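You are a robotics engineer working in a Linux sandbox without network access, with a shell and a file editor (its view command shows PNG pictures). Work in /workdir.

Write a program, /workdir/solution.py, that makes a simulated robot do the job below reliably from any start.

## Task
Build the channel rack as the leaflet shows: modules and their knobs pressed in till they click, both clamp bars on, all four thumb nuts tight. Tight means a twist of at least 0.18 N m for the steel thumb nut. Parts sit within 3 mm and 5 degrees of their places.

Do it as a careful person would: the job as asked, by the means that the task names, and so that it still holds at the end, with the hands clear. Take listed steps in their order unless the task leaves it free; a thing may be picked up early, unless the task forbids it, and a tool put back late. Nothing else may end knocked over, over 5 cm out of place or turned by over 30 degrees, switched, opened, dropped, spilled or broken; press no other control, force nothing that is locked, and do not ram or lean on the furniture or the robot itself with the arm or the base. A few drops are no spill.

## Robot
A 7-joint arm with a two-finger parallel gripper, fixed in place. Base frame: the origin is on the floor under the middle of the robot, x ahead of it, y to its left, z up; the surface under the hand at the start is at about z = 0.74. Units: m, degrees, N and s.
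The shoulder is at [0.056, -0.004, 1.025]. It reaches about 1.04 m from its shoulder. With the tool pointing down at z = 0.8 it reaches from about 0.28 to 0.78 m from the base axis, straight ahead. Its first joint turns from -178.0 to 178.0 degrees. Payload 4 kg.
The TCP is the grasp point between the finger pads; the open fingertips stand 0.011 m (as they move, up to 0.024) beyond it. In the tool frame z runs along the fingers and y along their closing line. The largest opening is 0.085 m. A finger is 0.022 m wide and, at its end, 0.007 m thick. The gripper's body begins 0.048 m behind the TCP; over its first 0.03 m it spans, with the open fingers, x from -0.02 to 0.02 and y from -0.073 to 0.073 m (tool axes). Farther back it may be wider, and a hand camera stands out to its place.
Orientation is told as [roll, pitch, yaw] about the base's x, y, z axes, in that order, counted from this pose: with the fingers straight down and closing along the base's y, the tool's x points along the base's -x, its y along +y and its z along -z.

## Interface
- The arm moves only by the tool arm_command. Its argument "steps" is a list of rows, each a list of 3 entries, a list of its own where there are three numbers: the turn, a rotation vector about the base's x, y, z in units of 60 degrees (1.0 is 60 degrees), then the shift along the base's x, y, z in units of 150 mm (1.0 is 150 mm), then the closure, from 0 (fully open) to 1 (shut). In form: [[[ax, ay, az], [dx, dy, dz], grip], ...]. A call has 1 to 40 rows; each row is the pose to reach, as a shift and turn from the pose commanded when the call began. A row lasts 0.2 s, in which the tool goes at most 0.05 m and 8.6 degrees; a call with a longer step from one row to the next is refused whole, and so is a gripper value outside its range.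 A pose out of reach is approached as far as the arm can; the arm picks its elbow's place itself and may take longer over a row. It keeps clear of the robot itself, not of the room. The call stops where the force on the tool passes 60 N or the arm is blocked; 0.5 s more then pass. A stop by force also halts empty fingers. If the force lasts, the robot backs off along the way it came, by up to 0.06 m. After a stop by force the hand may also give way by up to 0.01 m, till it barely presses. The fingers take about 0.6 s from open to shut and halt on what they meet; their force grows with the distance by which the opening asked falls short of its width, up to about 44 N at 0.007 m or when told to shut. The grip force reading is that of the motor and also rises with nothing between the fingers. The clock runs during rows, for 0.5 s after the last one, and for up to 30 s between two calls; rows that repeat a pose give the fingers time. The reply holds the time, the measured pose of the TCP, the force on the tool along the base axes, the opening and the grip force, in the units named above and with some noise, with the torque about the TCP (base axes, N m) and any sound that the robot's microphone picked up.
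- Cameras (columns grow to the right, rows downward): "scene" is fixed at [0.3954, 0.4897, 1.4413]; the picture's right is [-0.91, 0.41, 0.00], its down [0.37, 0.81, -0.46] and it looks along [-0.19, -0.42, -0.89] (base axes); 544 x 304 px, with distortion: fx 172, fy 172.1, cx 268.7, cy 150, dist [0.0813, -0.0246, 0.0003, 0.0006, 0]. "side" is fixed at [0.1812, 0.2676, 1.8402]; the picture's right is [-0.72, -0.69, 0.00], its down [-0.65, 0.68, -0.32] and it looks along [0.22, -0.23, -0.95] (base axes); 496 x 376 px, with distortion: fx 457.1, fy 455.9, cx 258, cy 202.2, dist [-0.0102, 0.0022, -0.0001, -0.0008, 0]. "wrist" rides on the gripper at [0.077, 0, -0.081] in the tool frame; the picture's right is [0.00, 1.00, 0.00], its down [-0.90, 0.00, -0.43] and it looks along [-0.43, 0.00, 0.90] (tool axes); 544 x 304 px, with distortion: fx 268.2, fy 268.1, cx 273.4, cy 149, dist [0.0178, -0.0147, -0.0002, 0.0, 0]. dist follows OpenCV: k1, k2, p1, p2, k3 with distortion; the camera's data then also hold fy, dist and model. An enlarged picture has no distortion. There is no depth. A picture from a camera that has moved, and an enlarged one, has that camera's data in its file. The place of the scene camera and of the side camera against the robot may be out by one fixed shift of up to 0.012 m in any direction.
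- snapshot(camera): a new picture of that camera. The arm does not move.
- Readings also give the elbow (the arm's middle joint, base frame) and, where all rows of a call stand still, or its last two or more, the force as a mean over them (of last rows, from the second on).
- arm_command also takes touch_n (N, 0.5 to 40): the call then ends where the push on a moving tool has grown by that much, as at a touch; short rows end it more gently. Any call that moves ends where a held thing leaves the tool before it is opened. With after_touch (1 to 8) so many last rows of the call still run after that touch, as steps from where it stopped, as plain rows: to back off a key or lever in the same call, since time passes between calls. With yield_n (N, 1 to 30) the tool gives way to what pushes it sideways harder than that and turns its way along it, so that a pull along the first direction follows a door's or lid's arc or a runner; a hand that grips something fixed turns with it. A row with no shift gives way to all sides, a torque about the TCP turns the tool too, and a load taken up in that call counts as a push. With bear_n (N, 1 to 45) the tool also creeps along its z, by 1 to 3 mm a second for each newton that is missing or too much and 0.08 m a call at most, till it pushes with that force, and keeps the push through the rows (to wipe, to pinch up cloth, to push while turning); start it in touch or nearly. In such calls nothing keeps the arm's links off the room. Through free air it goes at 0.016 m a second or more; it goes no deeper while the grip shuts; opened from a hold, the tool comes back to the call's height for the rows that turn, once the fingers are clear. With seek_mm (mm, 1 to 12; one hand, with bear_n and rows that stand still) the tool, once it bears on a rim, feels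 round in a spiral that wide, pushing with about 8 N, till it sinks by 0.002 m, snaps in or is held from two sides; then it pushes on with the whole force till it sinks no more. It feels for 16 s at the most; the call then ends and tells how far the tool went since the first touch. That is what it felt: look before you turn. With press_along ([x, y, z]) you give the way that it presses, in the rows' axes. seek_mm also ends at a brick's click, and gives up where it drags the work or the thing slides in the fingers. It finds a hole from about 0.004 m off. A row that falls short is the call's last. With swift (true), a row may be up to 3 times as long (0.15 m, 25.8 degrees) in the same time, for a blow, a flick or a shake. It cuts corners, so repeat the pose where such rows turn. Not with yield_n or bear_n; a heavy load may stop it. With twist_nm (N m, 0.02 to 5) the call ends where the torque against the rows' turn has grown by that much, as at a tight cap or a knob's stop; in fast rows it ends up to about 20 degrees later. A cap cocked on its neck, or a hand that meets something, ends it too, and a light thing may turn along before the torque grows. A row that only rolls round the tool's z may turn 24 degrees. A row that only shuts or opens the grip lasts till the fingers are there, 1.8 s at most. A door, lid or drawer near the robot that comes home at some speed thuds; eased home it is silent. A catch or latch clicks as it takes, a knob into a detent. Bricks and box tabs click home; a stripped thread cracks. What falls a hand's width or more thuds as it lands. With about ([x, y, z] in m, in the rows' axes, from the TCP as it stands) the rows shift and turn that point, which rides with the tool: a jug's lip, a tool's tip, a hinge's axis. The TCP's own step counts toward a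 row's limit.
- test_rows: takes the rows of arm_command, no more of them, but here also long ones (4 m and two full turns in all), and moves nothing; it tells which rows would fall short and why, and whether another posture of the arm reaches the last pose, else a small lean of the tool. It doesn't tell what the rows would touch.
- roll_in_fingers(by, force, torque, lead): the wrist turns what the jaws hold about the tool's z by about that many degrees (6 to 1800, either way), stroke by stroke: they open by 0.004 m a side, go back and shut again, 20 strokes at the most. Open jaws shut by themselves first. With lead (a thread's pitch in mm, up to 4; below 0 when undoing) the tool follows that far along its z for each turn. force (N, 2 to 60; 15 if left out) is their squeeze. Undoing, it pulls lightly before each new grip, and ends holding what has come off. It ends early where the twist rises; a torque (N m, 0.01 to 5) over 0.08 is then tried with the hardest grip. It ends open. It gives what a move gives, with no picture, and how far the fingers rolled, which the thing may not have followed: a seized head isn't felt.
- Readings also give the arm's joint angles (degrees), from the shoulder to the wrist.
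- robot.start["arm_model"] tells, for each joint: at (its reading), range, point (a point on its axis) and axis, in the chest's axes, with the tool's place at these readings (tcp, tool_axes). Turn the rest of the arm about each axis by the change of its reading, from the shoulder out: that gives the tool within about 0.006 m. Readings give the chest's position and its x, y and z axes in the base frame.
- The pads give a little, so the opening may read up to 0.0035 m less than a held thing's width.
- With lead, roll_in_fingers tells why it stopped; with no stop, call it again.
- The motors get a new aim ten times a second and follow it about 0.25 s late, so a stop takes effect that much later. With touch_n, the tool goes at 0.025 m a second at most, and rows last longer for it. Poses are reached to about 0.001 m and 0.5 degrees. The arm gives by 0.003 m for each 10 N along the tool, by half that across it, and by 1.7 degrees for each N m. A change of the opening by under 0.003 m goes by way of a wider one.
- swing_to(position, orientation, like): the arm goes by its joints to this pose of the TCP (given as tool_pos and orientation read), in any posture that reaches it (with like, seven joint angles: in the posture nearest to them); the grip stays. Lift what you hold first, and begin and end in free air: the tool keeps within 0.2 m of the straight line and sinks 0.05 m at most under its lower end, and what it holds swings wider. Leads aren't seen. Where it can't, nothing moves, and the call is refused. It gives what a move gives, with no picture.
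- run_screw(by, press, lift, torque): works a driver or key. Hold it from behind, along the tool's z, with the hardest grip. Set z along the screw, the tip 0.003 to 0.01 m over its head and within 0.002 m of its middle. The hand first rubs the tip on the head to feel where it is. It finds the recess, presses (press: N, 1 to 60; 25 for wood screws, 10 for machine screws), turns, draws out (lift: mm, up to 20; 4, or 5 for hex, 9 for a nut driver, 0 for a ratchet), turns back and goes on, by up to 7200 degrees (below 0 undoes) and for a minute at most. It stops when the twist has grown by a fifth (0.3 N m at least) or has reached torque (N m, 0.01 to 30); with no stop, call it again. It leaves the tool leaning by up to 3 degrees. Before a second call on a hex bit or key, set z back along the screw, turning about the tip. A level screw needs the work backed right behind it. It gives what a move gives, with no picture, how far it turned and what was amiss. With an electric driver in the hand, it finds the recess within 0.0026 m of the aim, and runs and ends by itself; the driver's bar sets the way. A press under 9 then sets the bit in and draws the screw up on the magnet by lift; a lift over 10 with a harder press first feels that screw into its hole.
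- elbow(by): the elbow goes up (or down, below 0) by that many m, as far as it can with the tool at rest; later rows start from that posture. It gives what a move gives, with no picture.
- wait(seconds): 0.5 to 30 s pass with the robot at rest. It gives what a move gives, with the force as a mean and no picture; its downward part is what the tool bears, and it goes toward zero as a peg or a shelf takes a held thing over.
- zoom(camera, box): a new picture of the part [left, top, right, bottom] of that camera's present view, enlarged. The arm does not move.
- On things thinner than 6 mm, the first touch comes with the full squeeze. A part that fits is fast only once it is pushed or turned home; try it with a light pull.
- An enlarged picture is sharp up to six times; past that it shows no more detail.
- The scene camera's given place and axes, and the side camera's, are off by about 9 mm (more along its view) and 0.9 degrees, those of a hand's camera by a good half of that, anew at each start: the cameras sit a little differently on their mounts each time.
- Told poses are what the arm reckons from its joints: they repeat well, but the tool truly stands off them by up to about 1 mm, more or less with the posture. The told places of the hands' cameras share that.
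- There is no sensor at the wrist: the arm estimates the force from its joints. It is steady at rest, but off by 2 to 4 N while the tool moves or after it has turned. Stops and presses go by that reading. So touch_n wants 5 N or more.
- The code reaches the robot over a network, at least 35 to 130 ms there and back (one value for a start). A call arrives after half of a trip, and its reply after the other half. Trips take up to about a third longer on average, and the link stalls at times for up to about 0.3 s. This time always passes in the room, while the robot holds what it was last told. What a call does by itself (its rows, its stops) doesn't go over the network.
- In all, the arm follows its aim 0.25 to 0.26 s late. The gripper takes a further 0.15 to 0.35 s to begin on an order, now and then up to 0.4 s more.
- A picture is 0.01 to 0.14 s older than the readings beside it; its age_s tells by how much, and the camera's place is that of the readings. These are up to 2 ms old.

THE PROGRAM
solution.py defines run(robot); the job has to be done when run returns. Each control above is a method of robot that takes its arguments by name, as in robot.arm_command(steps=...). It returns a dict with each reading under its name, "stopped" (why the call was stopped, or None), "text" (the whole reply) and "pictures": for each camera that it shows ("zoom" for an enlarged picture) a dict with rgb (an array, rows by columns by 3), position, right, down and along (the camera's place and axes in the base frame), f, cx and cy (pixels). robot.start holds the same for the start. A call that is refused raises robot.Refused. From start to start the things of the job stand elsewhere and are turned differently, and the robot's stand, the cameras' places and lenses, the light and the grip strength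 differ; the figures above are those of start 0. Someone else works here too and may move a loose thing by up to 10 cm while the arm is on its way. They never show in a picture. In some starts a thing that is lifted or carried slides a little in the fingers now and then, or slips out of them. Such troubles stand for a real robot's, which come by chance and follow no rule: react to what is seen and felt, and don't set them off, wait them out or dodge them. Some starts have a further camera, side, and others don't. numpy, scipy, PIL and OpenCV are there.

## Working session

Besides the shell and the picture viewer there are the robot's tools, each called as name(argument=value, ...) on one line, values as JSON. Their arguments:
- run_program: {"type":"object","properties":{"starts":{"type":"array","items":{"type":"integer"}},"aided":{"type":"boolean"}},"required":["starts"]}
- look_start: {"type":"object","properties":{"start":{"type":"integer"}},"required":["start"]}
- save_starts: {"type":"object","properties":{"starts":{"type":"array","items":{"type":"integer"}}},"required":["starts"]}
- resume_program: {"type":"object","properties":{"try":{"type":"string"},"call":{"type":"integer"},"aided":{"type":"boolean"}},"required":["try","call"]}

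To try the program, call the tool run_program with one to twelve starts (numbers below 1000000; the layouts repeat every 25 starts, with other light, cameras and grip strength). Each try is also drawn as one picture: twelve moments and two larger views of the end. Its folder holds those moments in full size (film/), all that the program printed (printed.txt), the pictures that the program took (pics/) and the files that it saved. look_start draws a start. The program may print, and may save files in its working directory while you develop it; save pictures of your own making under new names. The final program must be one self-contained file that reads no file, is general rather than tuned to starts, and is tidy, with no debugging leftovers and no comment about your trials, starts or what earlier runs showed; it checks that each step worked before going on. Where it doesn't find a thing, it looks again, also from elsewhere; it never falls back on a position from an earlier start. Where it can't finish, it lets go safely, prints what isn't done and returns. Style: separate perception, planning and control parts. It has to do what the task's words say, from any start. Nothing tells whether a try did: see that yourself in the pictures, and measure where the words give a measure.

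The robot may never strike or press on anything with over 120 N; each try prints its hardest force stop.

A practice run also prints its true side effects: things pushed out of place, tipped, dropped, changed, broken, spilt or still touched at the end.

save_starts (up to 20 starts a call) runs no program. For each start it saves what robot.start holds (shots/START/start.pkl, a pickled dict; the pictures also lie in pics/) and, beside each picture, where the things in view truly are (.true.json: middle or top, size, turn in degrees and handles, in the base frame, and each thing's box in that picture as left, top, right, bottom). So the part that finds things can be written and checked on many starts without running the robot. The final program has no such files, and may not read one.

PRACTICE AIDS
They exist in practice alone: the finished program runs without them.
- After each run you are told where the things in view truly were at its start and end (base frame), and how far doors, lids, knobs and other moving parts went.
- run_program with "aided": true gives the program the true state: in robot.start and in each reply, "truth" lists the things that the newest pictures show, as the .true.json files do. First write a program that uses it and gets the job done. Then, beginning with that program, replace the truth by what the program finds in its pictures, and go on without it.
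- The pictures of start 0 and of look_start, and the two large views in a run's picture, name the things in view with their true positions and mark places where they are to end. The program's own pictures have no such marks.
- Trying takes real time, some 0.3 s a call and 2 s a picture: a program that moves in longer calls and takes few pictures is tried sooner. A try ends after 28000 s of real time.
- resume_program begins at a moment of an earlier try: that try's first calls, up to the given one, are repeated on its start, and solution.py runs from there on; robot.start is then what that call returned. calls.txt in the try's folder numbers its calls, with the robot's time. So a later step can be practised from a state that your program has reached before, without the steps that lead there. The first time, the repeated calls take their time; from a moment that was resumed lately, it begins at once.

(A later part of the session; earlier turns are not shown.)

```bash
cd /workdir; sed -n 291,528p src/40_plan.py; cat src/50_arm.py
```

```text
            lean = to_twist(turn("z", -yaw_of(tool)) @ tool @ turn("x", 180.0))[3:]
            return np.r_[azimuth, radius, tool[2, 3], wrap(yaw_of(tool) - azimuth), np.degrees(lean)]

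        first, last = polar(start), polar(goal)
        first[3] = wrist_angle + wrap(first[3] - wrist_angle)
        way = last - first
        excess = min(abs(way[3]) / 60.0, 1.0) * max(np.linalg.norm(first[4:] + way[4:] / 2) - 20.0, 0.0)
        length = np.linalg.norm([np.radians(way[0]) * max(first[1], last[1]), way[1], way[2]])
        angle = np.hypot(way[0] + way[3], np.linalg.norm(way[4:]) + 2 * excess)
        rows = []
        for share in eased(max(length / self.SPEED, angle / self.SPIN) / pace):
            azimuth, radius, height, twist, *lean = first + share * way
            lean = unit(np.array(lean)) * max(np.linalg.norm(lean) - excess * np.sin(np.pi * share), 0.0)
            rows.append(upright((*self.kinematics.column, height), azimuth) @ upright((radius, 0.0, 0.0), twist)
                        @ from_twist(np.r_[0.0, 0.0, 0.0, np.radians(lean)]) @ turn("x", 180.0))
        return rows

    def gauge(self, opening, load):
        """Two functions of the tool's pose: the room round the hand and its load, and the height of their lowest point."""
        points = self.scene.obstacles(load and load.thing)
        bodies = [(np.eye(4), hand_blocks(opening))] + ([(load.seat, BLOCKS[load.thing.kind])] if load else [])

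        def room(tool):
            near = nearby(points, tool[:3, 3], 0.4)
            return min(clearance(tool @ seat, blocks, near) for seat, blocks in bodies)

        return room, lambda tool: min(bottom(tool @ seat, blocks) for seat, blocks in bodies)

    def route(self, start, wrist_angle, goal, opening, load=None):
        """The lowest rows that go up, across and down to the goal clear of everything, or None.

        The way across lies higher than a module stands, since loose parts may have been moved.
        """
        room, lowest = self.gauge(opening, load)
        pace = 0.7 if load else 1.0
        cruise = self.scene.table + self.cruise if apart(start, goal) > 0.03 else 0.0

        def gate(tool, height, sidesteps):
            least = min(room(tool), 10 * MM) - 2 * MM
            for sidestep in sidesteps:
                end = self.kinematics.drawn_in(shift(*sidestep) @ raised(tool, max(height - tool[2, 3], 0.0)))
                if room(end) > 20 * MM and all(room(way) > least for way in between(tool, end, np.linspace(0.1, 0.9, 9))):
                    return end
            return None

        low, high = sorted((start[2, 3], goal[2, 3]))
        heights = [low] + list(high + np.array([0.0, 0.02, 0.04, 0.07, 0.1, 0.14, 0.2, 0.28]))
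        for sidesteps, height in itertools.product((self.SIDESTEPS[:1], self.SIDESTEPS), heights):
            ends = [gate(tool, height, sidesteps) for tool in (start, goal)]
            if any(end is None for end in ends):
                continue
            across = [self.kinematics.drawn_in(tool) for tool in self.arc(*ends, wrist_angle, pace)]
            if all(lowest(tool) > cruise and room(tool) > 19 * MM for tool in ends + across[::2]):
                up, down = (straight(a, b, self.SPEED * pace, self.SPIN) for a, b in ((start, ends[0]), (ends[1], goal)))
                return spaced(start, up + across + down)
        return None

    def stages(self, start, goal, opening, load):
        """Postures, near each other, that lead from one posture to another clear of everything."""
        room, lowest = self.gauge(opening, load)
        tool, _ = self.kinematics.forward(start)
        least, height = min(room(tool), 0.04) - 5 * MM, min(lowest(tool), self.scene.table + 0.12) - 5 * MM
        for first in ((1, 1, 1, 1, 1, 1, 1), (0, 1, 0, 1, 0, 0, 0), (1, 1, 1, 1, 0, 0, 0), (0, 0, 0, 0, 1, 1, 1)):
            via = np.where(first, goal, start)
            legs = ((start, via), (via, goal))
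            tools = [self.kinematics.forward(joints)[0] for a, b in legs for joints in np.linspace(a, b, 30)]
            if all(room(tool) > least and lowest(tool) > height for tool in tools):
                return [joints for a, b in legs for joints in np.linspace(a, b, 1 + int(np.ceil(np.abs(b - a).max() / 45)))[1:]]
        return []

    def recess(self, tool):
        """A high pose over the same side of the table, at which the arm is at ease."""
        azimuth = np.clip(self.kinematics.azimuth(tool[:3, 3]), -120.0, 120.0)
        return upright((*self.kinematics.column, 0.0), azimuth) @ hand_pose((0.42, 0.0, self.scene.table + 0.36), 0.0)

    def usable(self, tool, opening, margin=20 * MM, without=None):
        return (self.kinematics.spans(tool) and self.kinematics.posture(tool) is not None
                and clearance(tool, hand_blocks(opening), self.scene.obstacles(without)) > margin)

    def view(self, target, distance, headings, slants, opening):
        """The first of the given viewing poses that the arm can take, or None."""
        poses = [viewing_pose(target, distance, heading, slant) for slant in slants for heading in headings]
        poses.sort(key=lambda tool: apart(tool, self.kinematics.drawn_in(tool)) > 0.02)
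        return next((tool for tool in poses if self.kinematics.at_ease(tool) and self.usable(tool, opening)), None)

    def room_for_hand(self, tool, opening, points):
        """The room round the fingers, up to 6 mm, on the way down to a pose; the body needs 4 mm more."""
        lean = 180.0 - tilt_of(tool)
        stops = [raised(tool, height) for height in np.linspace(0.0, self.HOVER, 5 + int(lean / 8))]
        if not all(self.kinematics.spans(stop) for stop in stops):
            return -1.0
        fingers, body = finger_blocks(opening), body_blocks(opening)
        if bottom(tool, body) < self.scene.table + TRAY_FLOOR + 8 * MM:
            return -1.0
        return min(min(clearance(stop, fingers, points, 6 * MM), clearance(stop, body, points, 10 * MM) - 4 * MM)
                   for stop in stops)

    def delivery(self, kind, seat, width, place, points):
        """The part's pose at its place, turned as its symmetry allows so that the hand fits there, or None."""
        if kind in ("knob", "nut"):
            natural = self.scene.back - yaw_of(place @ inverse(seat))
            turns = natural + np.array([0.0, 20.0, -20.0, 45.0, -45.0, 90.0, -90.0])
        else:
            turns = (0.0, 180.0) if kind == "bar" else (0.0,)
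        for angle in turns:
            tool = place @ turn("z", angle) @ inverse(seat)
            if self.room_for_hand(tool, width + 8 * MM, points) > 1.0 * MM and self.kinematics.posture(tool) is not None:
                return place @ turn("z", angle)
        return None

    def grasp(self, thing, place, moved=None):
        """The best reachable grip that leaves room round the hand, or None. `moved` stands in for the part as it lies now."""
        obstacles, thing = self.scene.obstacles(thing), moved or thing
        points, points_there = (nearby(obstacles, frame[:3, 3], 0.35) for frame in (thing.pose, place))
        close, best, least = nearby(points, thing.pose[:3, 3], 0.12), None, np.inf
        options = (fallen_grasps(thing, self.scene.surface(thing.pose)) if thing.fallen
                   else standing_grasps(thing, self.kinematics.azimuth(thing.pose[:3, 3])))
        for cost, grip in sorted(options, key=lambda option: option[0]):
            if cost >= least:
                break
            room = clearance(grip.tool, finger_blocks(grip.width), close, 6 * MM)
            if room >= 1.0 * MM and cost + 2.0 * (6.0 - room / MM) < least:
                room = min(room, self.room_for_hand(grip.tool, grip.width + self.GAP, points))
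            cost += 2.0 * (6.0 - room / MM)
            cost += 12.0 * sum(apart(grip.tool, failed) < 12 * MM and angle_between(grip.tool, failed) < 25.0
                               for failed in self.failed_grips)
            posture = self.kinematics.posture(grip.tool) if room >= 1.0 * MM and cost < least else None
            if posture is None:
                continue
            grip.direct = not thing.fallen and self.delivery(thing.kind, grip.seat, grip.width, place, points_there) is not None
            cost += 0.8 * max(30.0 - posture[5], 0.0) + (0.0 if grip.direct else 15.0)
            if cost < least:
                best, least = grip, cost
        return best

    def pull(self, thing, place):
        """Two tool poses between which the shut fingers, pressing on a bar, draw it to where it can be grasped; or None."""
        points, slides = nearby(self.scene.obstacles(thing), thing.pose[:3, 3], 0.45), []
        middle = apply(thing.pose, SOLIDS["bar"].middle)
        top = upright((*middle[:2], apply(thing.pose, SOLIDS["bar"].vertices)[:, 2].max()), yaw_of(thing.pose))
        for frame, way in itertools.product((top, top @ turn("z", 180.0)), np.arange(8.0, 70.0, 5.0) * MM):
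            end = frame @ shift(BAR[0] / 2 + way)
            jut = abs(apply(inverse(self.scene.rack), end[:3, 3])[0]) - RACK[0] / 2
            if jut > 10 * MM and clearance(end, [centred((way, 10 * MM, 8 * MM), -way / 2, top=6 * MM)], points) > 2 * MM:
                slides.append((abs(jut - 30 * MM), shift(*way * frame[:3, 0])))
        slides = [slide for _, slide in sorted(slides, key=lambda option: option[0])[:6]]
        slide = next((slide for slide in slides if self.grasp(thing, place, replace(thing, pose=slide @ thing.pose))), None)
        ways = itertools.product((0, -4, 4), (25, 35, 50), (0, 75, -75, 150, -150), (90, 270)) if slide is not None else ()
        for aside, lean, along, heading in ways:
            tool = top @ hand_pose((along * MM, aside * MM, 0.0), heading, lean) @ shift(FINGER_HALF_WIDTH, 0.0, -fingertip(0.0))
            if all(self.room_for_hand(stop, 0.0, points) > 1.0 * MM and self.kinematics.posture(stop) is not None
                   for stop in (tool, slide @ tool)):
                return tool, slide @ tool
        return None

    def swing(self, load):
        """The pose of a trailing bar once it is swung about its far end, out of its gap and onto its rest; or as it lay."""
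        bar, points = load.thing, self.scene.obstacles(load.thing)
        end = np.sign(inverse(load.seat)[0, 3]) * BAR[0] / 2
        pivot, held_half = apply(bar.pose, (-end, 0.0, 0.0)), [centred(BAR * (0.5, 1, 1), end / 2)]
        for angle in (15.0, -15.0, 11.0, -11.0, 7.0, -7.0):
            place = raised(upright(pivot, angle) @ shift(*-pivot) @ bar.pose, BAR_REST_HEIGHT - BAR[2])
            tool = raised(place, 4 * MM) @ inverse(load.seat)
            if (clearance(raised(place, 12 * MM), held_half, points) > 6 * MM and self.kinematics.posture(tool) is not None
                    and self.room_for_hand(tool, load.width + 9 * MM, points) > 1.0 * MM):
                return place
        return bar.pose

    @contextlib.contextmanager
    def trying(self, tool):
        """Counts a grasp as failed unless the block runs to its end, so that the next choice differs."""
        self.failed_grips.append(tool)
        yield
        self.failed_grips.pop()

    def nut_grip(self, nut, heading):
        """Tool pose that stands squarely on the axis of a nut, with the pads round its knurl."""
        return hand_pose(nut[:3, 3] + (fingertip(2 * NUT_RADIUS) - KNURL_HEIGHT + MM) * UP, heading)

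    def sweep(self, nut, opening, without):
        """The first heading and the angle of the longest clockwise stroke that clears the scene, or None."""
        points = nearby(self.scene.obstacles(without), nut[:3, 3], 0.35)
        headings = self.kinematics.azimuth(nut[:3, 3]) + np.arange(147.0, -148.0, -21.0)
        tools = [self.nut_grip(nut, heading) for heading in headings]
        rooms = [-1.0 if self.kinematics.posture(tool) is None else self.room_for_hand(tool, opening, points)
                 for tool in tools]
        for count in (9, 7, 5, 4):
            firsts = sorted(range(len(headings) - count + 1), key=lambda i: abs(2 * i + count - len(headings)))
            for first in firsts:
                if min(rooms[first:first + count]) > 1.0 * MM:
                    return headings[first], 21.0 * (count - 1)
        return None

    def free_places(self, load):
        """Poses of the load, as upright as the hand can hold it, on a tray or the plain table, as (cost, pose)."""
        thing, scene = load.thing, self.scene
        attitudes = stances(thing, load.seat) if thing.fallen else [(0.0, turn("z", -yaw_of(inverse(load.seat))))]
        attitudes = [(cost, raised(attitude, -apply(attitude, SOLIDS[thing.kind].vertices)[:, 2].min()))
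                     for cost, attitude in attitudes]
        if thing.kind == "bar":
            attitude = turn("z", -yaw_of(attitudes[0][1])) @ attitudes[0][1]
            spots = itertools.product(np.arange(-30.0, 31.0, 10.0) * MM, (-BAR_REST_Y, BAR_REST_Y), (0.0, 180.0))
            for x, y, way in spots if scene.rest is not None else ():
                place = scene.rest @ upright((x, y, BAR_REST_HEIGHT - BAR[2]), way) @ attitude
                yield abs(x) + abs(wrap(yaw_of(place) - yaw_of(thing.pose))) / 1000, place
            return
        spine, radius = ([(0, y, 0) for y in (-0.04, 0, 0.04)], 0.03) if thing.kind == "module" else ([(0, 0, 0)], 0.022)
        twists = (0.0, 45.0, -45.0, 90.0, -90.0, 135.0, -135.0)
        for x, y in itertools.product(np.arange(-0.54, 0.541, 0.02), np.arange(-0.2, 0.201, 0.02)):
            spot = apply(scene.rack, (x, y, TRAY_FLOOR - RACK[2]))
            reach, on_tray = np.linalg.norm(spot[:2] - self.kinematics.column), scene.on_tray(spot)
            if not 0.38 < reach < 0.7 or not (on_tray or scene.room.at(spot[None])[0] > radius):
                continue
            for twist, (cost, attitude) in itertools.product(twists, attitudes):
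                place = upright(spot, self.kinematics.azimuth(spot) + twist) @ attitude
                if on_tray or scene.room.at(apply(place, spine)).min() > radius:
                    yield cost / 30 + apart(place, thing.pose) + abs(twist) / 900 + max(reach - 0.58, 0.0) * 3, place

    def resting_place(self, load, home):
        """A clear place within easy reach to set the load down, as the part's pose there, or None."""
        thing, scene = load.thing, self.scene
        points = scene.obstacles(thing)
        column = BLOCKS[thing.kind] + [[0, 0, -1], [0, 0, 1]]
        for _, place in sorted(self.free_places(load), key=lambda option: option[0]):
            tool, stood = place @ inverse(load.seat), replace(thing, pose=scene.standing(thing.kind, place), fallen=False)
            if thing.kind == "bar":
                higher = points[points[:, 2] > stood.pose[2, 3] - BAR[2] / 2]
                if (clearance(stood.pose, column, higher) > 8 * MM and self.kinematics.posture(tool) is not None
                        and self.room_for_hand(tool, load.width + 9 * MM, points) > 1.0 * MM):
                    return place
            elif (clearance(stood.pose, column, nearby(points, place[:3, 3], 0.1)) > 15 * MM
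                  and clearance(tool, hand_blocks(load.width + 12 * MM), nearby(points, place[:3, 3], 0.35)) > 8 * MM
                  and self.room_for_hand(tool, load.width + 12 * MM, nearby(points, place[:3, 3], 0.35)) > 5 * MM
                  and all(self.kinematics.at_ease(raised(tool, height)) for height in (0.0, self.HOVER))):
                grip = self.grasp(thing, home, stood)
                if grip is not None and grip.direct:
                    return place
        return None
# ======================================================================================
# Control
# ======================================================================================


class Trouble(Exception):
    """A step did not come out as planned; the caller looks again and retries."""


class Mislaid(Trouble):
    """A part does not lie as it was thought to."""

    def __init__(self, message, thing):
        super().__init__(message)
        self.thing = thing


class Impasse(Exception):
    """The job can't be taken any further."""


class Arm:
    """Moves the tool to poses in the frame that the hand camera measures in."""

    STRAIGHT_DOWN = np.diag([-1.0, 1.0, -1.0])
    MOST_ROWS, ROLL_STEP = 40, 22.0
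    GIVE = 0.42 * MM  # how far the commanded pose runs ahead for each newton of push

    def __init__(self, robot):
        self.robot = robot
        self.kinematics = Kinematics(robot.start)
        self.closure = 0.0
        self.bias = np.zeros(3)
        self.sounds = ""
        self.read(robot.start)
        self.commanded = self.told.copy()

    def read(self, reply):
        rotation = Rotation.from_euler("xyz", reply["orientation"], degrees=True).as_matrix()
        self.told = pose(rotation @ self.STRAIGHT_DOWN, reply["tool_pos"])
        self.force = np.array(reply.get("mean force", reply["wrist_force"]), float)
        self.opening = float(reply["gripper_width"])
        self.joints = np.array(reply["joint angles"], float)
        self.stopped = reply["stopped"]
        self.text = reply["text"]
        self.sounds += " " + str(reply.get("heard", ""))

    @property
    def pose(self):
        return shift(*-self.bias) @ self.told

    @property
    def aim(self):
        return shift(*-self.bias) @ self.commanded

    def follow(self, poses, **options):
        """Runs one row for each pose. Returns whether all of them ran."""
        while poses:
            told = [shift(*self.bias) @ tool for tool in poses[:self.MOST_ROWS]]
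            told = told[:1] + list(itertools.takewhile(lambda tool: angle_between(self.commanded, tool) < 172.0, told[1:]))
            poses = poses[len(told):]
            turns = Rotation.from_matrix([tool[:3, :3] @ self.commanded[:3, :3].T for tool in told])
            rows = [[(rotation / 60).tolist(), ((tool[:3, 3] - self.commanded[:3, 3]) / 0.15).tolist(), self.closure]
                    for tool, rotation in zip(told, turns.as_rotvec(degrees=True))]
            try:
                self.read(self.robot.arm_command(steps=rows, **options))
            except self.robot.Refused as refusal:
                raise Trouble(f"the move was refused ({refusal})") from refusal
            if self.stopped or "out of reach" in self.text:
                self.commanded = self.nearest_on(self.commanded, told[-1])
                return False
            self.commanded = told[-1]
            if "bear_n" in options:
                self.commanded = raised(self.told, -self.GIVE * options["bear_n"])
        return True

    def settle(self):
        """In free air: takes the measured pose for the commanded one if the two have come apart."""
        self.commanded = self.nearest_on(self.commanded, self.commanded)

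    def nearest_on(self, start, end):
        """Where the commanded pose is left when the tool halts on its way along a line."""
        way = unit(end[:3, 3] - start[:3, 3])
        spot = pose(end[:3, :3], end[:3, 3] + way * ((self.told[:3, 3] - end[:3, 3]) @ way))
        close = np.linalg.norm(spot[:3, 3] - self.told[:3, 3]) < 1.5 * MM and angle_between(spot, self.told) < 1.0
        return spot if close else self.told.copy()

    def move(self, goal, speed=0.12, spin=25.0, **options):
        return self.follow(straight(self.aim, goal, speed, spin), **options)

    def feel(self, goal, force, speed=0.025):
        """Goes toward the goal till the tool meets that force. Returns how far above the goal it ended."""
        count = max(1, int(np.ceil(np.linalg.norm(goal[:3, 3] - self.aim[:3, 3]) / (speed * ROW_SECONDS))))
        self.follow(between(self.aim, goal, np.arange(1, count + 1) / count) + [goal], touch_n=force)
        return self.pose[2, 3] - goal[2, 3]

    def hold(self, rows, **options):
        return self.follow([self.aim] * rows, **options)

    def seek(self, radius, force):
        """Bears down and feels round for a hole, then lets the push go."""
        self.hold(2, bear_n=force, seek_mm=radius / MM, press_along=[0.0, 0.0, -1.0])
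        self.move(self.pose)

    def roll(self, goal, **options):
        """Sets the tool on the goal's axis, then rolls it round that axis to the goal."""
        angle = wrap(yaw_of(goal) - yaw_of(self.aim))
        count = int(np.ceil(abs(angle) / self.ROLL_STEP))
        return self.follow([goal @ turn("z", rest) for rest in np.linspace(angle, 0.0, count + 1)], **options)

    def prepare_opening(self, width):
        """Sets the opening that the fingers take during the next move."""
        self.closure = float(np.clip(1.0 - width / FULL_OPENING, 0.0, 1.0))

    def set_opening(self, width):
        self.prepare_opening(width)
        self.hold(2)

    def swing(self, target, joints):
        """Goes by the joints to the target, in the given posture."""
        goal = shift(*self.bias) @ target
        angles = Rotation.from_matrix(goal[:3, :3] @ self.STRAIGHT_DOWN).as_euler("xyz", degrees=True)
        try:
            self.read(self.robot.swing_to(position=goal[:3, 3].tolist(), orientation=angles.tolist(),
                                          like=joints.tolist()))
        except self.robot.Refused:
            return False
        arrived = not self.stopped and np.linalg.norm(self.told[:3, 3] - goal[:3, 3]) < 3 * MM
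        self.commanded = goal if arrived else self.told.copy()
        return arrived

    def lift_elbow(self):
        """Undoes the sideways drift of the elbow that turning moves bring about."""
        self.read(self.robot.elbow(by=0.3))

    def rest(self, seconds=0.5):
        self.read(self.robot.wait(seconds=seconds))


class HandCamera:
    """Takes enlarged, undistorted pictures with the camera on the hand."""

    WHOLE, MIDDLE, HALVES = (0, 0, 544, 304), (107, 0, 437, 186), ((0, 0, 330, 186), (214, 0, 544, 186))

    def __init__(self, arm):
        self.arm = arm
        self.correction = None
        lens = arm.robot.start["pictures"]["wrist"]
        self.f, self.centre = lens["f"], np.array([lens["cx"], lens["cy"]])
        self.size = np.array(lens["rgb"].shape[1::-1])

    def take(self, box):
        picture = self.arm.robot.zoom(camera="wrist", box=[int(round(edge)) for edge in box])["pictures"]["zoom"]
        view = View(picture, self.arm.opening, self.correction)
        self.arm.bias = self.arm.told[:3, 3] - view.tool[:3, 3]
        return view

    def frame(self, points):
        """The closest picture that holds the given points."""
        camera = self.arm.pose @ CAMERA_MOUNT @ (np.eye(4) if self.correction is None else self.correction)
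        local = apply(inverse(camera), points)
        pixels = np.clip(self.centre + self.f * local[:, :2] / np.maximum(local[:, 2:], 0.02), 0, self.size)
        half = self.size / 2 * np.clip((np.ptp(pixels, axis=0) / self.size).max(), 1 / 6, 1.0)
        middle = np.clip((pixels.min(axis=0) + pixels.max(axis=0)) / 2, half, self.size - half)
        return self.take(np.r_[middle - half, middle + half])
```

```bash
cd /workdir; cat src/60_job.py
```

```text
class Surveyor:
    """Gets about the table, looks at things and keeps the scene up to date."""

    # Place along the rack, distance, heading and slant of the views that calibrate the hand camera.
    CALIBRATION_VIEWS = ((0.0, 0.42, 0, 0), (-0.11, 0.22, 0, -5), (0.11, 0.22, 0, -5), (0.03, 0.27, 90, -20),
                         (0.0, 0.30, 150, 10), (0.0, 0.26, -40, 20), (0.0, 0.28, -90, -15), (0.0, 0.30, -140, -25))
    # Rounds of spots in the rack's frame to look at; each later round sees the table from elsewhere.
    ROUNDS = (((0.0, 0.15), (-0.38, 0.15), (-0.38, -0.02), (-0.38, -0.19), (0.0, -0.17), (0.38, -0.19), (0.38, -0.02),
               (0.38, 0.17)),
              ((0.5, 0.25), (0.55, 0.06), (0.5, -0.12), (0.22, -0.24), (0.25, -0.08), (0.25, 0.1), (0.0, 0.08),
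               (-0.25, 0.1), (-0.25, -0.08), (-0.22, -0.24), (-0.5, -0.12), (-0.55, 0.06), (-0.5, 0.25)))

    def __init__(self, robot):
        self.arm = Arm(robot)
        self.camera = HandCamera(self.arm)
        self.kinematics = self.arm.kinematics
        self.scene = self.planner = self.load = None

    def travel(self, goal):
        """Goes to the goal clear of everything. If the arm winds itself up on the way, it unwinds and goes on."""
        arm = self.arm
        for last in (False, True):
            rows = self.planner.route(arm.aim, arm.joints[6], goal, arm.opening, self.load)
            if rows is not None and arm.follow(rows):
                arm.settle()
                posture = self.kinematics.posture(goal)
                if posture is not None and posture[2] == 0.0 and abs(arm.joints[2]) > 20.0:
                    arm.lift_elbow()
                if last or self.kinematics.plain(arm.joints):
                    return
            elif rows is not None and arm.stopped:
                if self.load is None or self.holding():
                    self.planner.cruise = min(self.planner.cruise + 0.04, 0.2)
                raise Trouble("the arm stopped on its way")
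            if not last:
                self.unwind(goal)
        raise Trouble("the arm can't get there")

    def unwind(self, goal):
        """Rises clear of the table and takes the arm's plainest posture on the goal's side."""
        note("UNWIND", self.arm.joints)
        arm, recess = self.arm, self.planner.recess(goal)
        posture = self.kinematics.posture(recess)
        arm.move(self.kinematics.drawn_in(raised(arm.aim, max(self.scene.table + 0.24 - arm.aim[2, 3], 0.0))))
        if not arm.swing(recess, posture):
            for joints in self.planner.stages(arm.joints, posture, arm.opening, self.load):
                if not arm.swing(self.kinematics.forward(joints)[0], joints):
                    break
                note("stage", joints, arm.joints)

    def holding(self):
        return self.load is not None and abs(self.arm.opening - self.load.width) < 5 * MM

    def look_from(self, target, distance, headings, slants):
        """Brings the camera to bear on the target. Returns whether it got there."""
        tool = self.planner.view(target, distance, headings, slants, self.arm.opening)
        if tool is not None:
            with contextlib.suppress(Trouble):
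                self.travel(tool)
                return True
        return False

    def look_for_rack(self, near):
        """Looks down on a pose from high above anything on the table and fits the rack to the picture."""
        arm, free = self.arm, Planner(self.kinematics, None)
        tool = self.kinematics.drawn_in(viewing_pose(near[:3, 3], 0.5, yaw_of(near) + 90.0, 0.0))
        above = raised(arm.aim, tool[2, 3] - arm.aim[2, 3])
        rows = straight(arm.aim, above, free.SPEED, free.SPIN) + free.arc(above, tool, arm.joints[6], 1.0)
        arm.follow(spaced(arm.aim, [self.kinematics.drawn_in(row) for row in rows]))
        return find_rack(self.camera.take(HandCamera.WHOLE), rack_outline(), near)

    def find_rack(self):
        """Sweeps the table in front of the robot; what looks like the rack is looked at once more, squarely."""
        for azimuth in (-20.0, 10.0, -50.0, 40.0, -80.0):
            column = upright((*self.kinematics.column, TABLE_HEIGHT + RACK[2]), azimuth)
            fit = self.look_for_rack(column @ upright((0.52, 0.0, 0.0), -90.0))
            if fit.support > 0.5:
                fit = self.look_for_rack(upright((*fit.pose[:2, 3], column[2, 3]), yaw_of(fit.pose)))
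            note("rack?", fit.support, fit.seen, pv(fit.pose))
            if fit.support > 0.68 and fit.seen > 0.7:
                self.scene = Scene(upright((*fit.pose[:2, 3], column[2, 3]), yaw_of(fit.pose)))
                self.planner = Planner(self.kinematics, self.scene)
                return
        raise Trouble("the rack is not in sight")

    def calibrate(self):
        """Measures the rack from all round, which also shows how the camera sits on the hand."""
        views, fits = [], []
        for x, distance, heading, slant in self.CALIBRATION_VIEWS:
            rack, back = self.scene.rack, self.scene.back
            if not self.look_from(apply(rack, (x, 0, 0)), distance, (back + heading, back + 0.8 * heading),
                                  (slant, slant / 2, 0, 10, -10, -20, 20)):
                continue
            view = self.camera.frame(apply(rack, corners((-0.2, -0.1, 0), (0.2, 0.1, 0))))
            _, start = search([view], rack_outline(), rack, 25 * MM, np.arange(-3.0, 3.1))[0]
            fit = fit_pose([view], rack_outline(), start, (20, 20, 10, 1.5, 1.5, 3),
                           reaches=np.array([3, 2, 1.5, 0.8, 0.5, 0.35]) * MM)
            if fit.support > 0.7:
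                views.append(view)
                fits.append(fit)
                if len(fits) == 1:
                    self.scene.rack = upright(fit.pose[:3, 3], yaw_of(fit.pose))
        if len(fits) < 4:
            raise Trouble("too few good views of the rack")
        self.camera.correction, self.scene.rack, misfit = calibrate_hand_camera(views, fits)
        note("calibrated", len(fits), misfit * 100)

    def look_round(self, spots):
        """Pictures of the given spots."""
        scene, views = self.scene, []
        for x, y in spots:
            target = apply(scene.rack, (x, y, -0.05))
            azimuth = self.kinematics.azimuth(target)
            headings = (scene.back, scene.back + wrap(azimuth - scene.back) / 2, azimuth)
            if self.look_from(target, 0.45, headings, (0, 10, -10, 20, -20, 30, -30, 40)):
                views += [self.camera.take(box) for box in HandCamera.HALVES]
        return views

    def without_known(self, view, kind):
        """The view with what could be mistaken for a part of that kind masked: known parts and the leaflet's pictures."""
        view, scene = view.copy(), self.scene
        others = scene.loose + [thing for thing in scene.fitted.values() if thing.kind != "module"]
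        for thing in others:
            for hull in SOLIDS[thing.kind].hulls if kind != "module" or thing.kind == "module" else ():
                view.cover_hull(apply(thing.pose, hull.points + 1.5 * MM * np.sign(hull.points - hull.points.mean(axis=0))))
        if scene.leaflet is not None:
            view.cover(scene.leaflet, (-LEAFLET[0] / 2, 2 * HEIGHT[kind], 0.0), (LEAFLET[0] / 2, LEAFLET[1], 0.0))
        return view

    def without_rack(self, view):
        view = view.copy()
        view.cover(self.scene.rack, *centred(RACK))
        for thing in self.scene.fitted.values():
            for low, high in BLOCKS[thing.kind]:
                view.cover(thing.pose, low - MM, high + MM)
        return view

    def mask(self, view):
        """Masks the load, and those fitted parts that are not in the rack's outline."""
        if self.load:
            for low, high in BLOCKS[self.load.thing.kind]:
                view.cover(view.tool @ self.load.seat, low - 1.5 * MM, high + 1.5 * MM)
        for thing in self.scene.fitted.values():
            for low, high in {"module": BLOCKS["module"][2:3], "knob": ()}.get(thing.kind, BLOCKS[thing.kind]):
                view.cover(thing.pose, low - MM, high + MM)
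        return view

    def fit_rack(self, view):
        return fit_pose([self.mask(view)], self.scene.outline(), self.scene.rack, (2, 2, 0.5, 0.2, 0.2, 0.5))

    def check_colour(self, thing):
        """Looks aslant at a part whose colour glare has washed out."""
        azimuth = self.kinematics.azimuth(thing.pose[:3, 3])
        for heading, slant in ((0, 45), (70, 45), (-70, 45), (0, -40)):
            if not washed_out(thing.rgb):
                return
            if self.look_from(thing.pose[:3, 3], 0.32, azimuth + heading + np.array([0, 25, -25]), (slant, 0.75 * slant)):
                rgb, _ = paint([self.camera.frame(extent(thing.kind, thing.pose))], thing.pose, PAINT_SPOTS[thing.kind])
                note("colour", thing.kind, thing.rgb, rgb)
                thing.rgb = max(thing.rgb, rgb, key=chroma)

    def take_in(self, kind, views):
        """Adds those parts of a kind to the scene that the views show and that were not accounted for."""
        scene = self.scene
        wanted = scene.unaccounted(kind)
        if not wanted:
            return
        if kind == "bar":
            found = find_bars(views, scene.rack @ shift(0.0, -0.16, BAR_REST_HEIGHT - RACK[2]), 0.12,
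                              np.arange(-14.0, 14.1, 0.5))
        else:
            found = [replace(thing, pose=scene.standing(kind, thing.pose)) for thing in find_things(kind, views, scene.table)]
        found = [thing for thing in found
                 if all(apart(thing.pose, known.pose) > 15 * MM for known in scene.loose if known.kind == kind)]
        if any(wanted):
            if "orange" in wanted and all(colour_cost(thing.rgb, "orange") > 8.0 for thing in found):
                for thing in found:
                    self.check_colour(thing)
            found = name_colours(found, wanted)
        scene.loose += found[:len(wanted)]
        note("found", kind, len(found), "of", len(wanted))

    def explore(self):
        """Finds the rack, the furniture round it and all parts."""
        self.find_rack()
        self.calibrate()
        scene, views = self.scene, []
        for distance in (0.5, 0.43, 0.37):
            if scene.leaflet is None and self.look_from(apply(scene.rack, (0.0, 0.25, 0.05)), distance, [scene.back],
                                                        (30, 40, 20, 10)):
                scene.leaflet = find_leaflet(self.camera.take(HandCamera.WHOLE), scene.rack)
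        for spots in self.ROUNDS:
            views += [self.without_rack(view) for view in self.look_round(spots)]
            scene.trays, scene.room, scene.loose = find_trays(views, scene.rack), Room(views, scene.rack), []
            for kind in BLOCKS:
                self.take_in(kind, views)
            bars = [thing.pose for thing in scene.loose if thing.kind == "bar"]
            if len(bars) == 2:
                scene.rest = upright((*(bars[0] + bars[1])[:2, 3] / 2, scene.table), yaw_of(bars[0]))
            note("survey", len(scene.trays), len(scene.loose), scene.leaflet is not None)
            if len(scene.trays) == 2 and len(scene.loose) == len(STEPS):
                return

    def examine(self, kind, guess):
        """Looks closely at a pose from several sides. Returns the part that lies there, or None."""
        middle, views = apply(guess, SOLIDS[kind].middle), []
        azimuth, distance = self.kinematics.azimuth(middle), 0.21 + 0.4 * SOLIDS[kind].size.max()
        for heading, slant in ((80, 38), (0, 20), (0, -30), (-80, 38)):
            if self.look_from(middle, distance, azimuth + heading + np.array([0, 25, -25]), slant * np.array([1, 0.7, 0.4, 0])):
                views.append(self.without_known(self.camera.frame(extent(kind, guess, 25 * MM)), kind))
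        if len(views) < 2:
            return None
        fit = measure_tumbled(kind, views, self.scene.relief(), guess)
        note("examined", kind, len(views), f"- sup {fit.support:.2f} seen {fit.seen:.1f}", pv(fit.pose).round(), round(tilt_of(fit.pose)))
        if fit.support < 0.5 or fit.support * fit.seen < 0.37 * max(len(views), 3):
            return None
        thing = Thing(kind, fit.pose, paint(views, fit.pose, PAINT_SPOTS[kind])[0], fit.support, fallen=not self.scene.stands(kind, fit.pose))
        if not thing.fallen and (kind != "module" or tilt_of(fit.pose) < 3.0):
            thing.pose = self.scene.standing(kind, fit.pose)
        return thing

    def find_missing(self, kind, views, middles):
        """Finds the missing parts of a kind that the views show round the given points, however they lie."""
        scene, known = self.scene, len(self.scene.loose)
        self.take_in(kind, [self.without_rack(view) for view in views])
        for thing in scene.loose[known:]:
            scene.loose.remove(thing)
            seen = self.examine(kind, thing.pose)
            scene.loose.append(replace(seen, colour=thing.colour) if seen and seen.fallen else thing)
        if not scene.unaccounted(kind):
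            return
        views, relief = [self.without_known(view, kind) for view in views], scene.relief()
        guesses = []
        for middle in middles:
            near = [view for view in views if len(view.colours(shift(*middle), ring(0.08))) > 5]
            guesses += find_tumbled(near, SOLIDS[kind], relief, middle, 0.25) if near else []
        guesses = distinct([(score, frame @ shift(*SOLIDS[kind].middle)) for score, frame in guesses], 35 * MM)
        note("guesses", [(round(score, 2), pv(frame)[:3].round(), round(tilt_of(frame))) for score, frame in guesses[:5]])
        for score, frame in guesses[:5]:
            wanted = scene.unaccounted(kind)
            seen = self.examine(kind, frame @ shift(*-SOLIDS[kind].middle)) if wanted and score > 0.24 else None
            if seen and (seen.fallen or not any(wanted)):
                scene.loose.append(replace(seen, colour=wanted[0]))
            elif seen:
                scene.loose += name_colours([seen], wanted)

    def find_again(self, thing):
        """Looks for a part round the spot where it was last known to be."""
        self.scene.loose.remove(thing)
        target = np.r_[thing.pose[:2, 3], self.scene.table + HEIGHT[thing.kind]]
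        azimuth, views = self.kinematics.azimuth(target), []
        for distance, turns in ((0.33, (0, 30, -30)), (0.36, (70, 45, 20)), (0.36, (-70, -45, -20))):
            if self.look_from(target, distance, azimuth + np.array(turns), (10, 20, 0, -10, 30, 40)):
                views += [self.camera.take(box) for box in (HandCamera.WHOLE, HandCamera.MIDDLE)]
        if views:
            self.find_missing(thing.kind, views, [target])

    def locate(self, step):
        """The loose part for a step. If none is known, it looks over the whole table again."""
        scene, views = self.scene, []
        for spots in self.ROUNDS + (None,):
            things = [thing for thing in scene.loose if (thing.kind, thing.colour) == (step.kind, step.colour)]
            if things:
                return min(things, key=lambda thing: apart(thing.pose, scene.place(step)) + thing.fallen)
            if spots:
                views += self.look_round(spots)
                self.find_missing(step.kind, views, apply(scene.rack, [(x, y, -RACK[2]) for x, y in spots]))
        raise Impasse("it is nowhere to be seen")


class Handler(Surveyor):
    """Picks parts up, carries them and sets them down."""

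    # How far a standing part may differ from what is expected (mm and degrees), and the turns to search.
    LEEWAY = {"module": ((5, 5, 0.5, 0.7, 0.7, 4), np.arange(-6.0, 6.1, 2.0)),
              "knob": ((5, 5, 0.3, 0.01, 0.01, 0.01), (0.0,)),
              "nut": ((5, 5, 0.3, 0.01, 0.01, 0.01), (0.0,)),
              "bar": ((0.01, 5, 0.3, 0.01, 0.01, 1), (-1.0, 0.0, 1.0))}

    def look_closely(self, thing):
        """Measures a part from above it."""
        view = self.camera.frame(extent(thing.kind, thing.pose, 20 * MM))
        radius = (0.0, 3 * MM) if thing.kind == "bar" else 12 * MM
        fit = measure(outline_of(thing), view, thing.pose, radius, *self.LEEWAY[thing.kind])
        note("close look", thing, fit, thing.pose)
        if fit.support < 0.6:
            raise Mislaid("it is not where it was seen", thing)
        thing.pose = upright(fit.pose[:3, 3], yaw_of(fit.pose)) if tilt_of(fit.pose) < 3.0 else fit.pose

    def measure_bar(self, thing):
        """Measures a bar against the rack, in one picture that shows both its holes and the studs."""
        scene = self.scene
        middle = (thing.pose[:3, 3] + scene.rack[:3, 3]) / 2
        if not self.look_from(middle, 0.27, [scene.back], (0, 10, -10, -20, 20, -30)):
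            raise Trouble("there is no view of it")
        view = self.camera.frame(np.vstack([extent("bar", thing.pose, 25 * MM), apply(scene.rack, corners(*centred(RACK)))]))
        bar = measure(bar_outline, view, thing.pose, 10 * MM, (5, 5, 1, 0.01, 0.2, 2), np.arange(-2.0, 2.1, 0.5))
        rack = self.fit_rack(view)
        note("bar look", thing, bar, thing.pose)
        note("bar rack", None, rack, scene.rack)
        if bar.support < 0.7:
            raise Mislaid("it is not where it was seen", thing)
        seen = scene.rack @ inverse(rack.pose) @ bar.pose
        thing.pose = upright((*seen[:2, 3], thing.pose[2, 3]), yaw_of(seen))

    def pull_out(self, thing, place):
        """Draws a bar that lies in a gap out by its length, so that its end can be grasped."""
        arm, stops = self.arm, self.planner.pull(thing, place)
        note("pull", stops and [pv(inverse(self.scene.rack) @ stop).round() for stop in stops])
        if stops is not None:
            arm.prepare_opening(0.0)
            self.travel(raised(stops[0], Planner.HOVER))
            arm.move(raised(stops[0], 14 * MM), speed=0.06)
            if arm.feel(raised(stops[0], -8 * MM), 8.0, speed=0.012) < 12 * MM:
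                note("pressing", arm.force, pv(inverse(stops[0]) @ arm.pose))
                goal = stops[1] @ inverse(stops[0]) @ arm.aim
                arm.follow([arm.aim] * 5 + straight(arm.aim, goal, 0.015, 10.0), bear_n=8.0, press_along=[0.0, 0.0, -1.0])
                note("pulled", arm.force)
            arm.move(raised(arm.aim, Planner.HOVER), speed=0.06)

    def hover(self, thing, place):
        """Chooses a grip and brings the open fingers over it. A standing part is measured once more from there."""
        if thing.kind == "bar" and not thing.fallen:
            self.measure_bar(thing)
        for _ in range(3):
            grip, before = self.planner.grasp(thing, place), thing.pose
            if grip is None:
                if thing.kind == "bar" and thing.fallen:
                    self.pull_out(thing, place)
                raise Mislaid("there was no way to grasp it as it lay", thing)
            self.arm.prepare_opening(grip.width + Planner.GAP)
            with self.planner.trying(grip.tool):
                self.travel(raised(grip.tool, Planner.HOVER))
            if not thing.fallen:
                self.look_closely(thing)
            if apart(before, thing.pose) < 5 * MM:
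                break
        return replace(grip, tool=thing.pose @ inverse(before) @ grip.tool)

    def pick(self, thing, place):
        """Takes the part between the fingers and lifts it. Returns the grip."""
        arm, grip = self.arm, self.hover(thing, place)
        arm.move(raised(grip.tool, (50 if thing.fallen else 26) * MM))
        with self.planner.trying(grip.tool):
            if arm.feel(grip.tool, 7.0) > 3 * MM:
                raise Mislaid("the fingers met something", thing)
            arm.set_opening(0.0)
            if arm.opening < grip.width - 3 * MM:
                raise Mislaid("the fingers missed it", thing)
            if arm.opening > grip.width + 1.2 * MM:
                raise Mislaid("the fingers caught something else", thing)
        x, _, z = apply(inverse(arm.pose), grip.tool[:3, 3])
        self.load = Load(thing, shift(x, 0.0, z) @ grip.seat, grip.width)
        note("gripped", thing, pv(self.load.seat), arm.opening, tilt_of(grip.tool @ turn("x", 180)))
        if not arm.move(raised(arm.aim, 25 * MM), speed=0.06):
            raise Trouble("it did not come along")
        return grip

    def check_load(self):
        """Measures how the part sits in the fingers. Returns how far any corner of it has shifted."""
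        load = self.load
        if not self.holding():
            raise Trouble("it has left the fingers")
        view = self.camera.frame(extent(load.thing.kind, self.arm.pose @ load.seat, 14 * MM))
        fit = measure_in_fingers(view, load.thing, load.seat)
        note("in hand", load.thing, fit, view.tool @ load.seat)
        if fit.support < (0.45 if load.thing.kind in ("knob", "bar") else 0.6):
            raise Trouble("it is not seen in the fingers")
        before, load.seat = load.seat, inverse(view.tool) @ fit.pose
        return np.linalg.norm(extent(load.thing.kind, before) - extent(load.thing.kind, load.seat), axis=1).max()

    def lower(self, goal, force, speed=0.025):
        """Brings the load toward the goal till it meets that force. Returns how far above the goal it ended."""
        left = self.arm.feel(goal @ inverse(self.load.seat), force, speed)
        if not self.holding():
            raise Trouble("it has left the fingers")
        return left

    def let_go(self):
        """Opens the fingers a little and draws them away: straight up, or first backward from a part that may settle."""
        load, self.load = self.load, None
        load.thing.pose = self.arm.pose @ load.seat
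        self.arm.set_opening(load.width + 9 * MM)
        if load.thing.fallen:
            self.arm.move(self.arm.aim @ shift(z=-25 * MM), speed=0.04)
        self.arm.move(raised(self.arm.aim, Planner.HOVER))

    def set_down(self, home):
        """Stands the load on a free spot where it can be taken with a better grip, or else where it came from."""
        load, thing = self.load, self.load.thing
        if load.trails:
            place = self.planner.swing(load)
            for frame in (thing.pose, place):
                self.arm.move(raised(frame, 0.1) @ inverse(load.seat), speed=0.06)
        else:
            place = None if thing.kind == "bar" and not thing.fallen else self.planner.resting_place(load, home)
            place = thing.pose if place is None else place
            self.travel(raised(place, 25 * MM) @ inverse(load.seat))
        note("resting place", place is thing.pose, pv(inverse(self.scene.rack) @ place))
        if thing.fallen and place is thing.pose:
            self.planner.failed_grips.append(place @ inverse(load.seat))
        if not thing.fallen:
            with contextlib.suppress(Trouble):
                self.check_load()
        self.arm.move(raised(place, 12 * MM) @ inverse(self.load.seat), speed=0.05)
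        self.lower(raised(place, -12 * MM), 6.0, speed=0.012)
        self.let_go()
        note("set down", thing, pv(thing.pose))
        if thing.fallen:
            self.find_again(thing)
        else:
            thing.pose = self.scene.standing(thing.kind, thing.pose)

    def back_off(self):
        """Draws the hand straight up from whatever it was doing; empty fingers open first."""
        arm = self.arm
        if not self.holding():
            arm.set_opening(min(arm.opening + 9 * MM, FULL_OPENING))
        height = self.scene.table + 0.19 - arm.aim[2, 3]
        if height > 0.0:
            arm.move(raised(arm.aim, min(height, Planner.HOVER)), speed=0.06)
```

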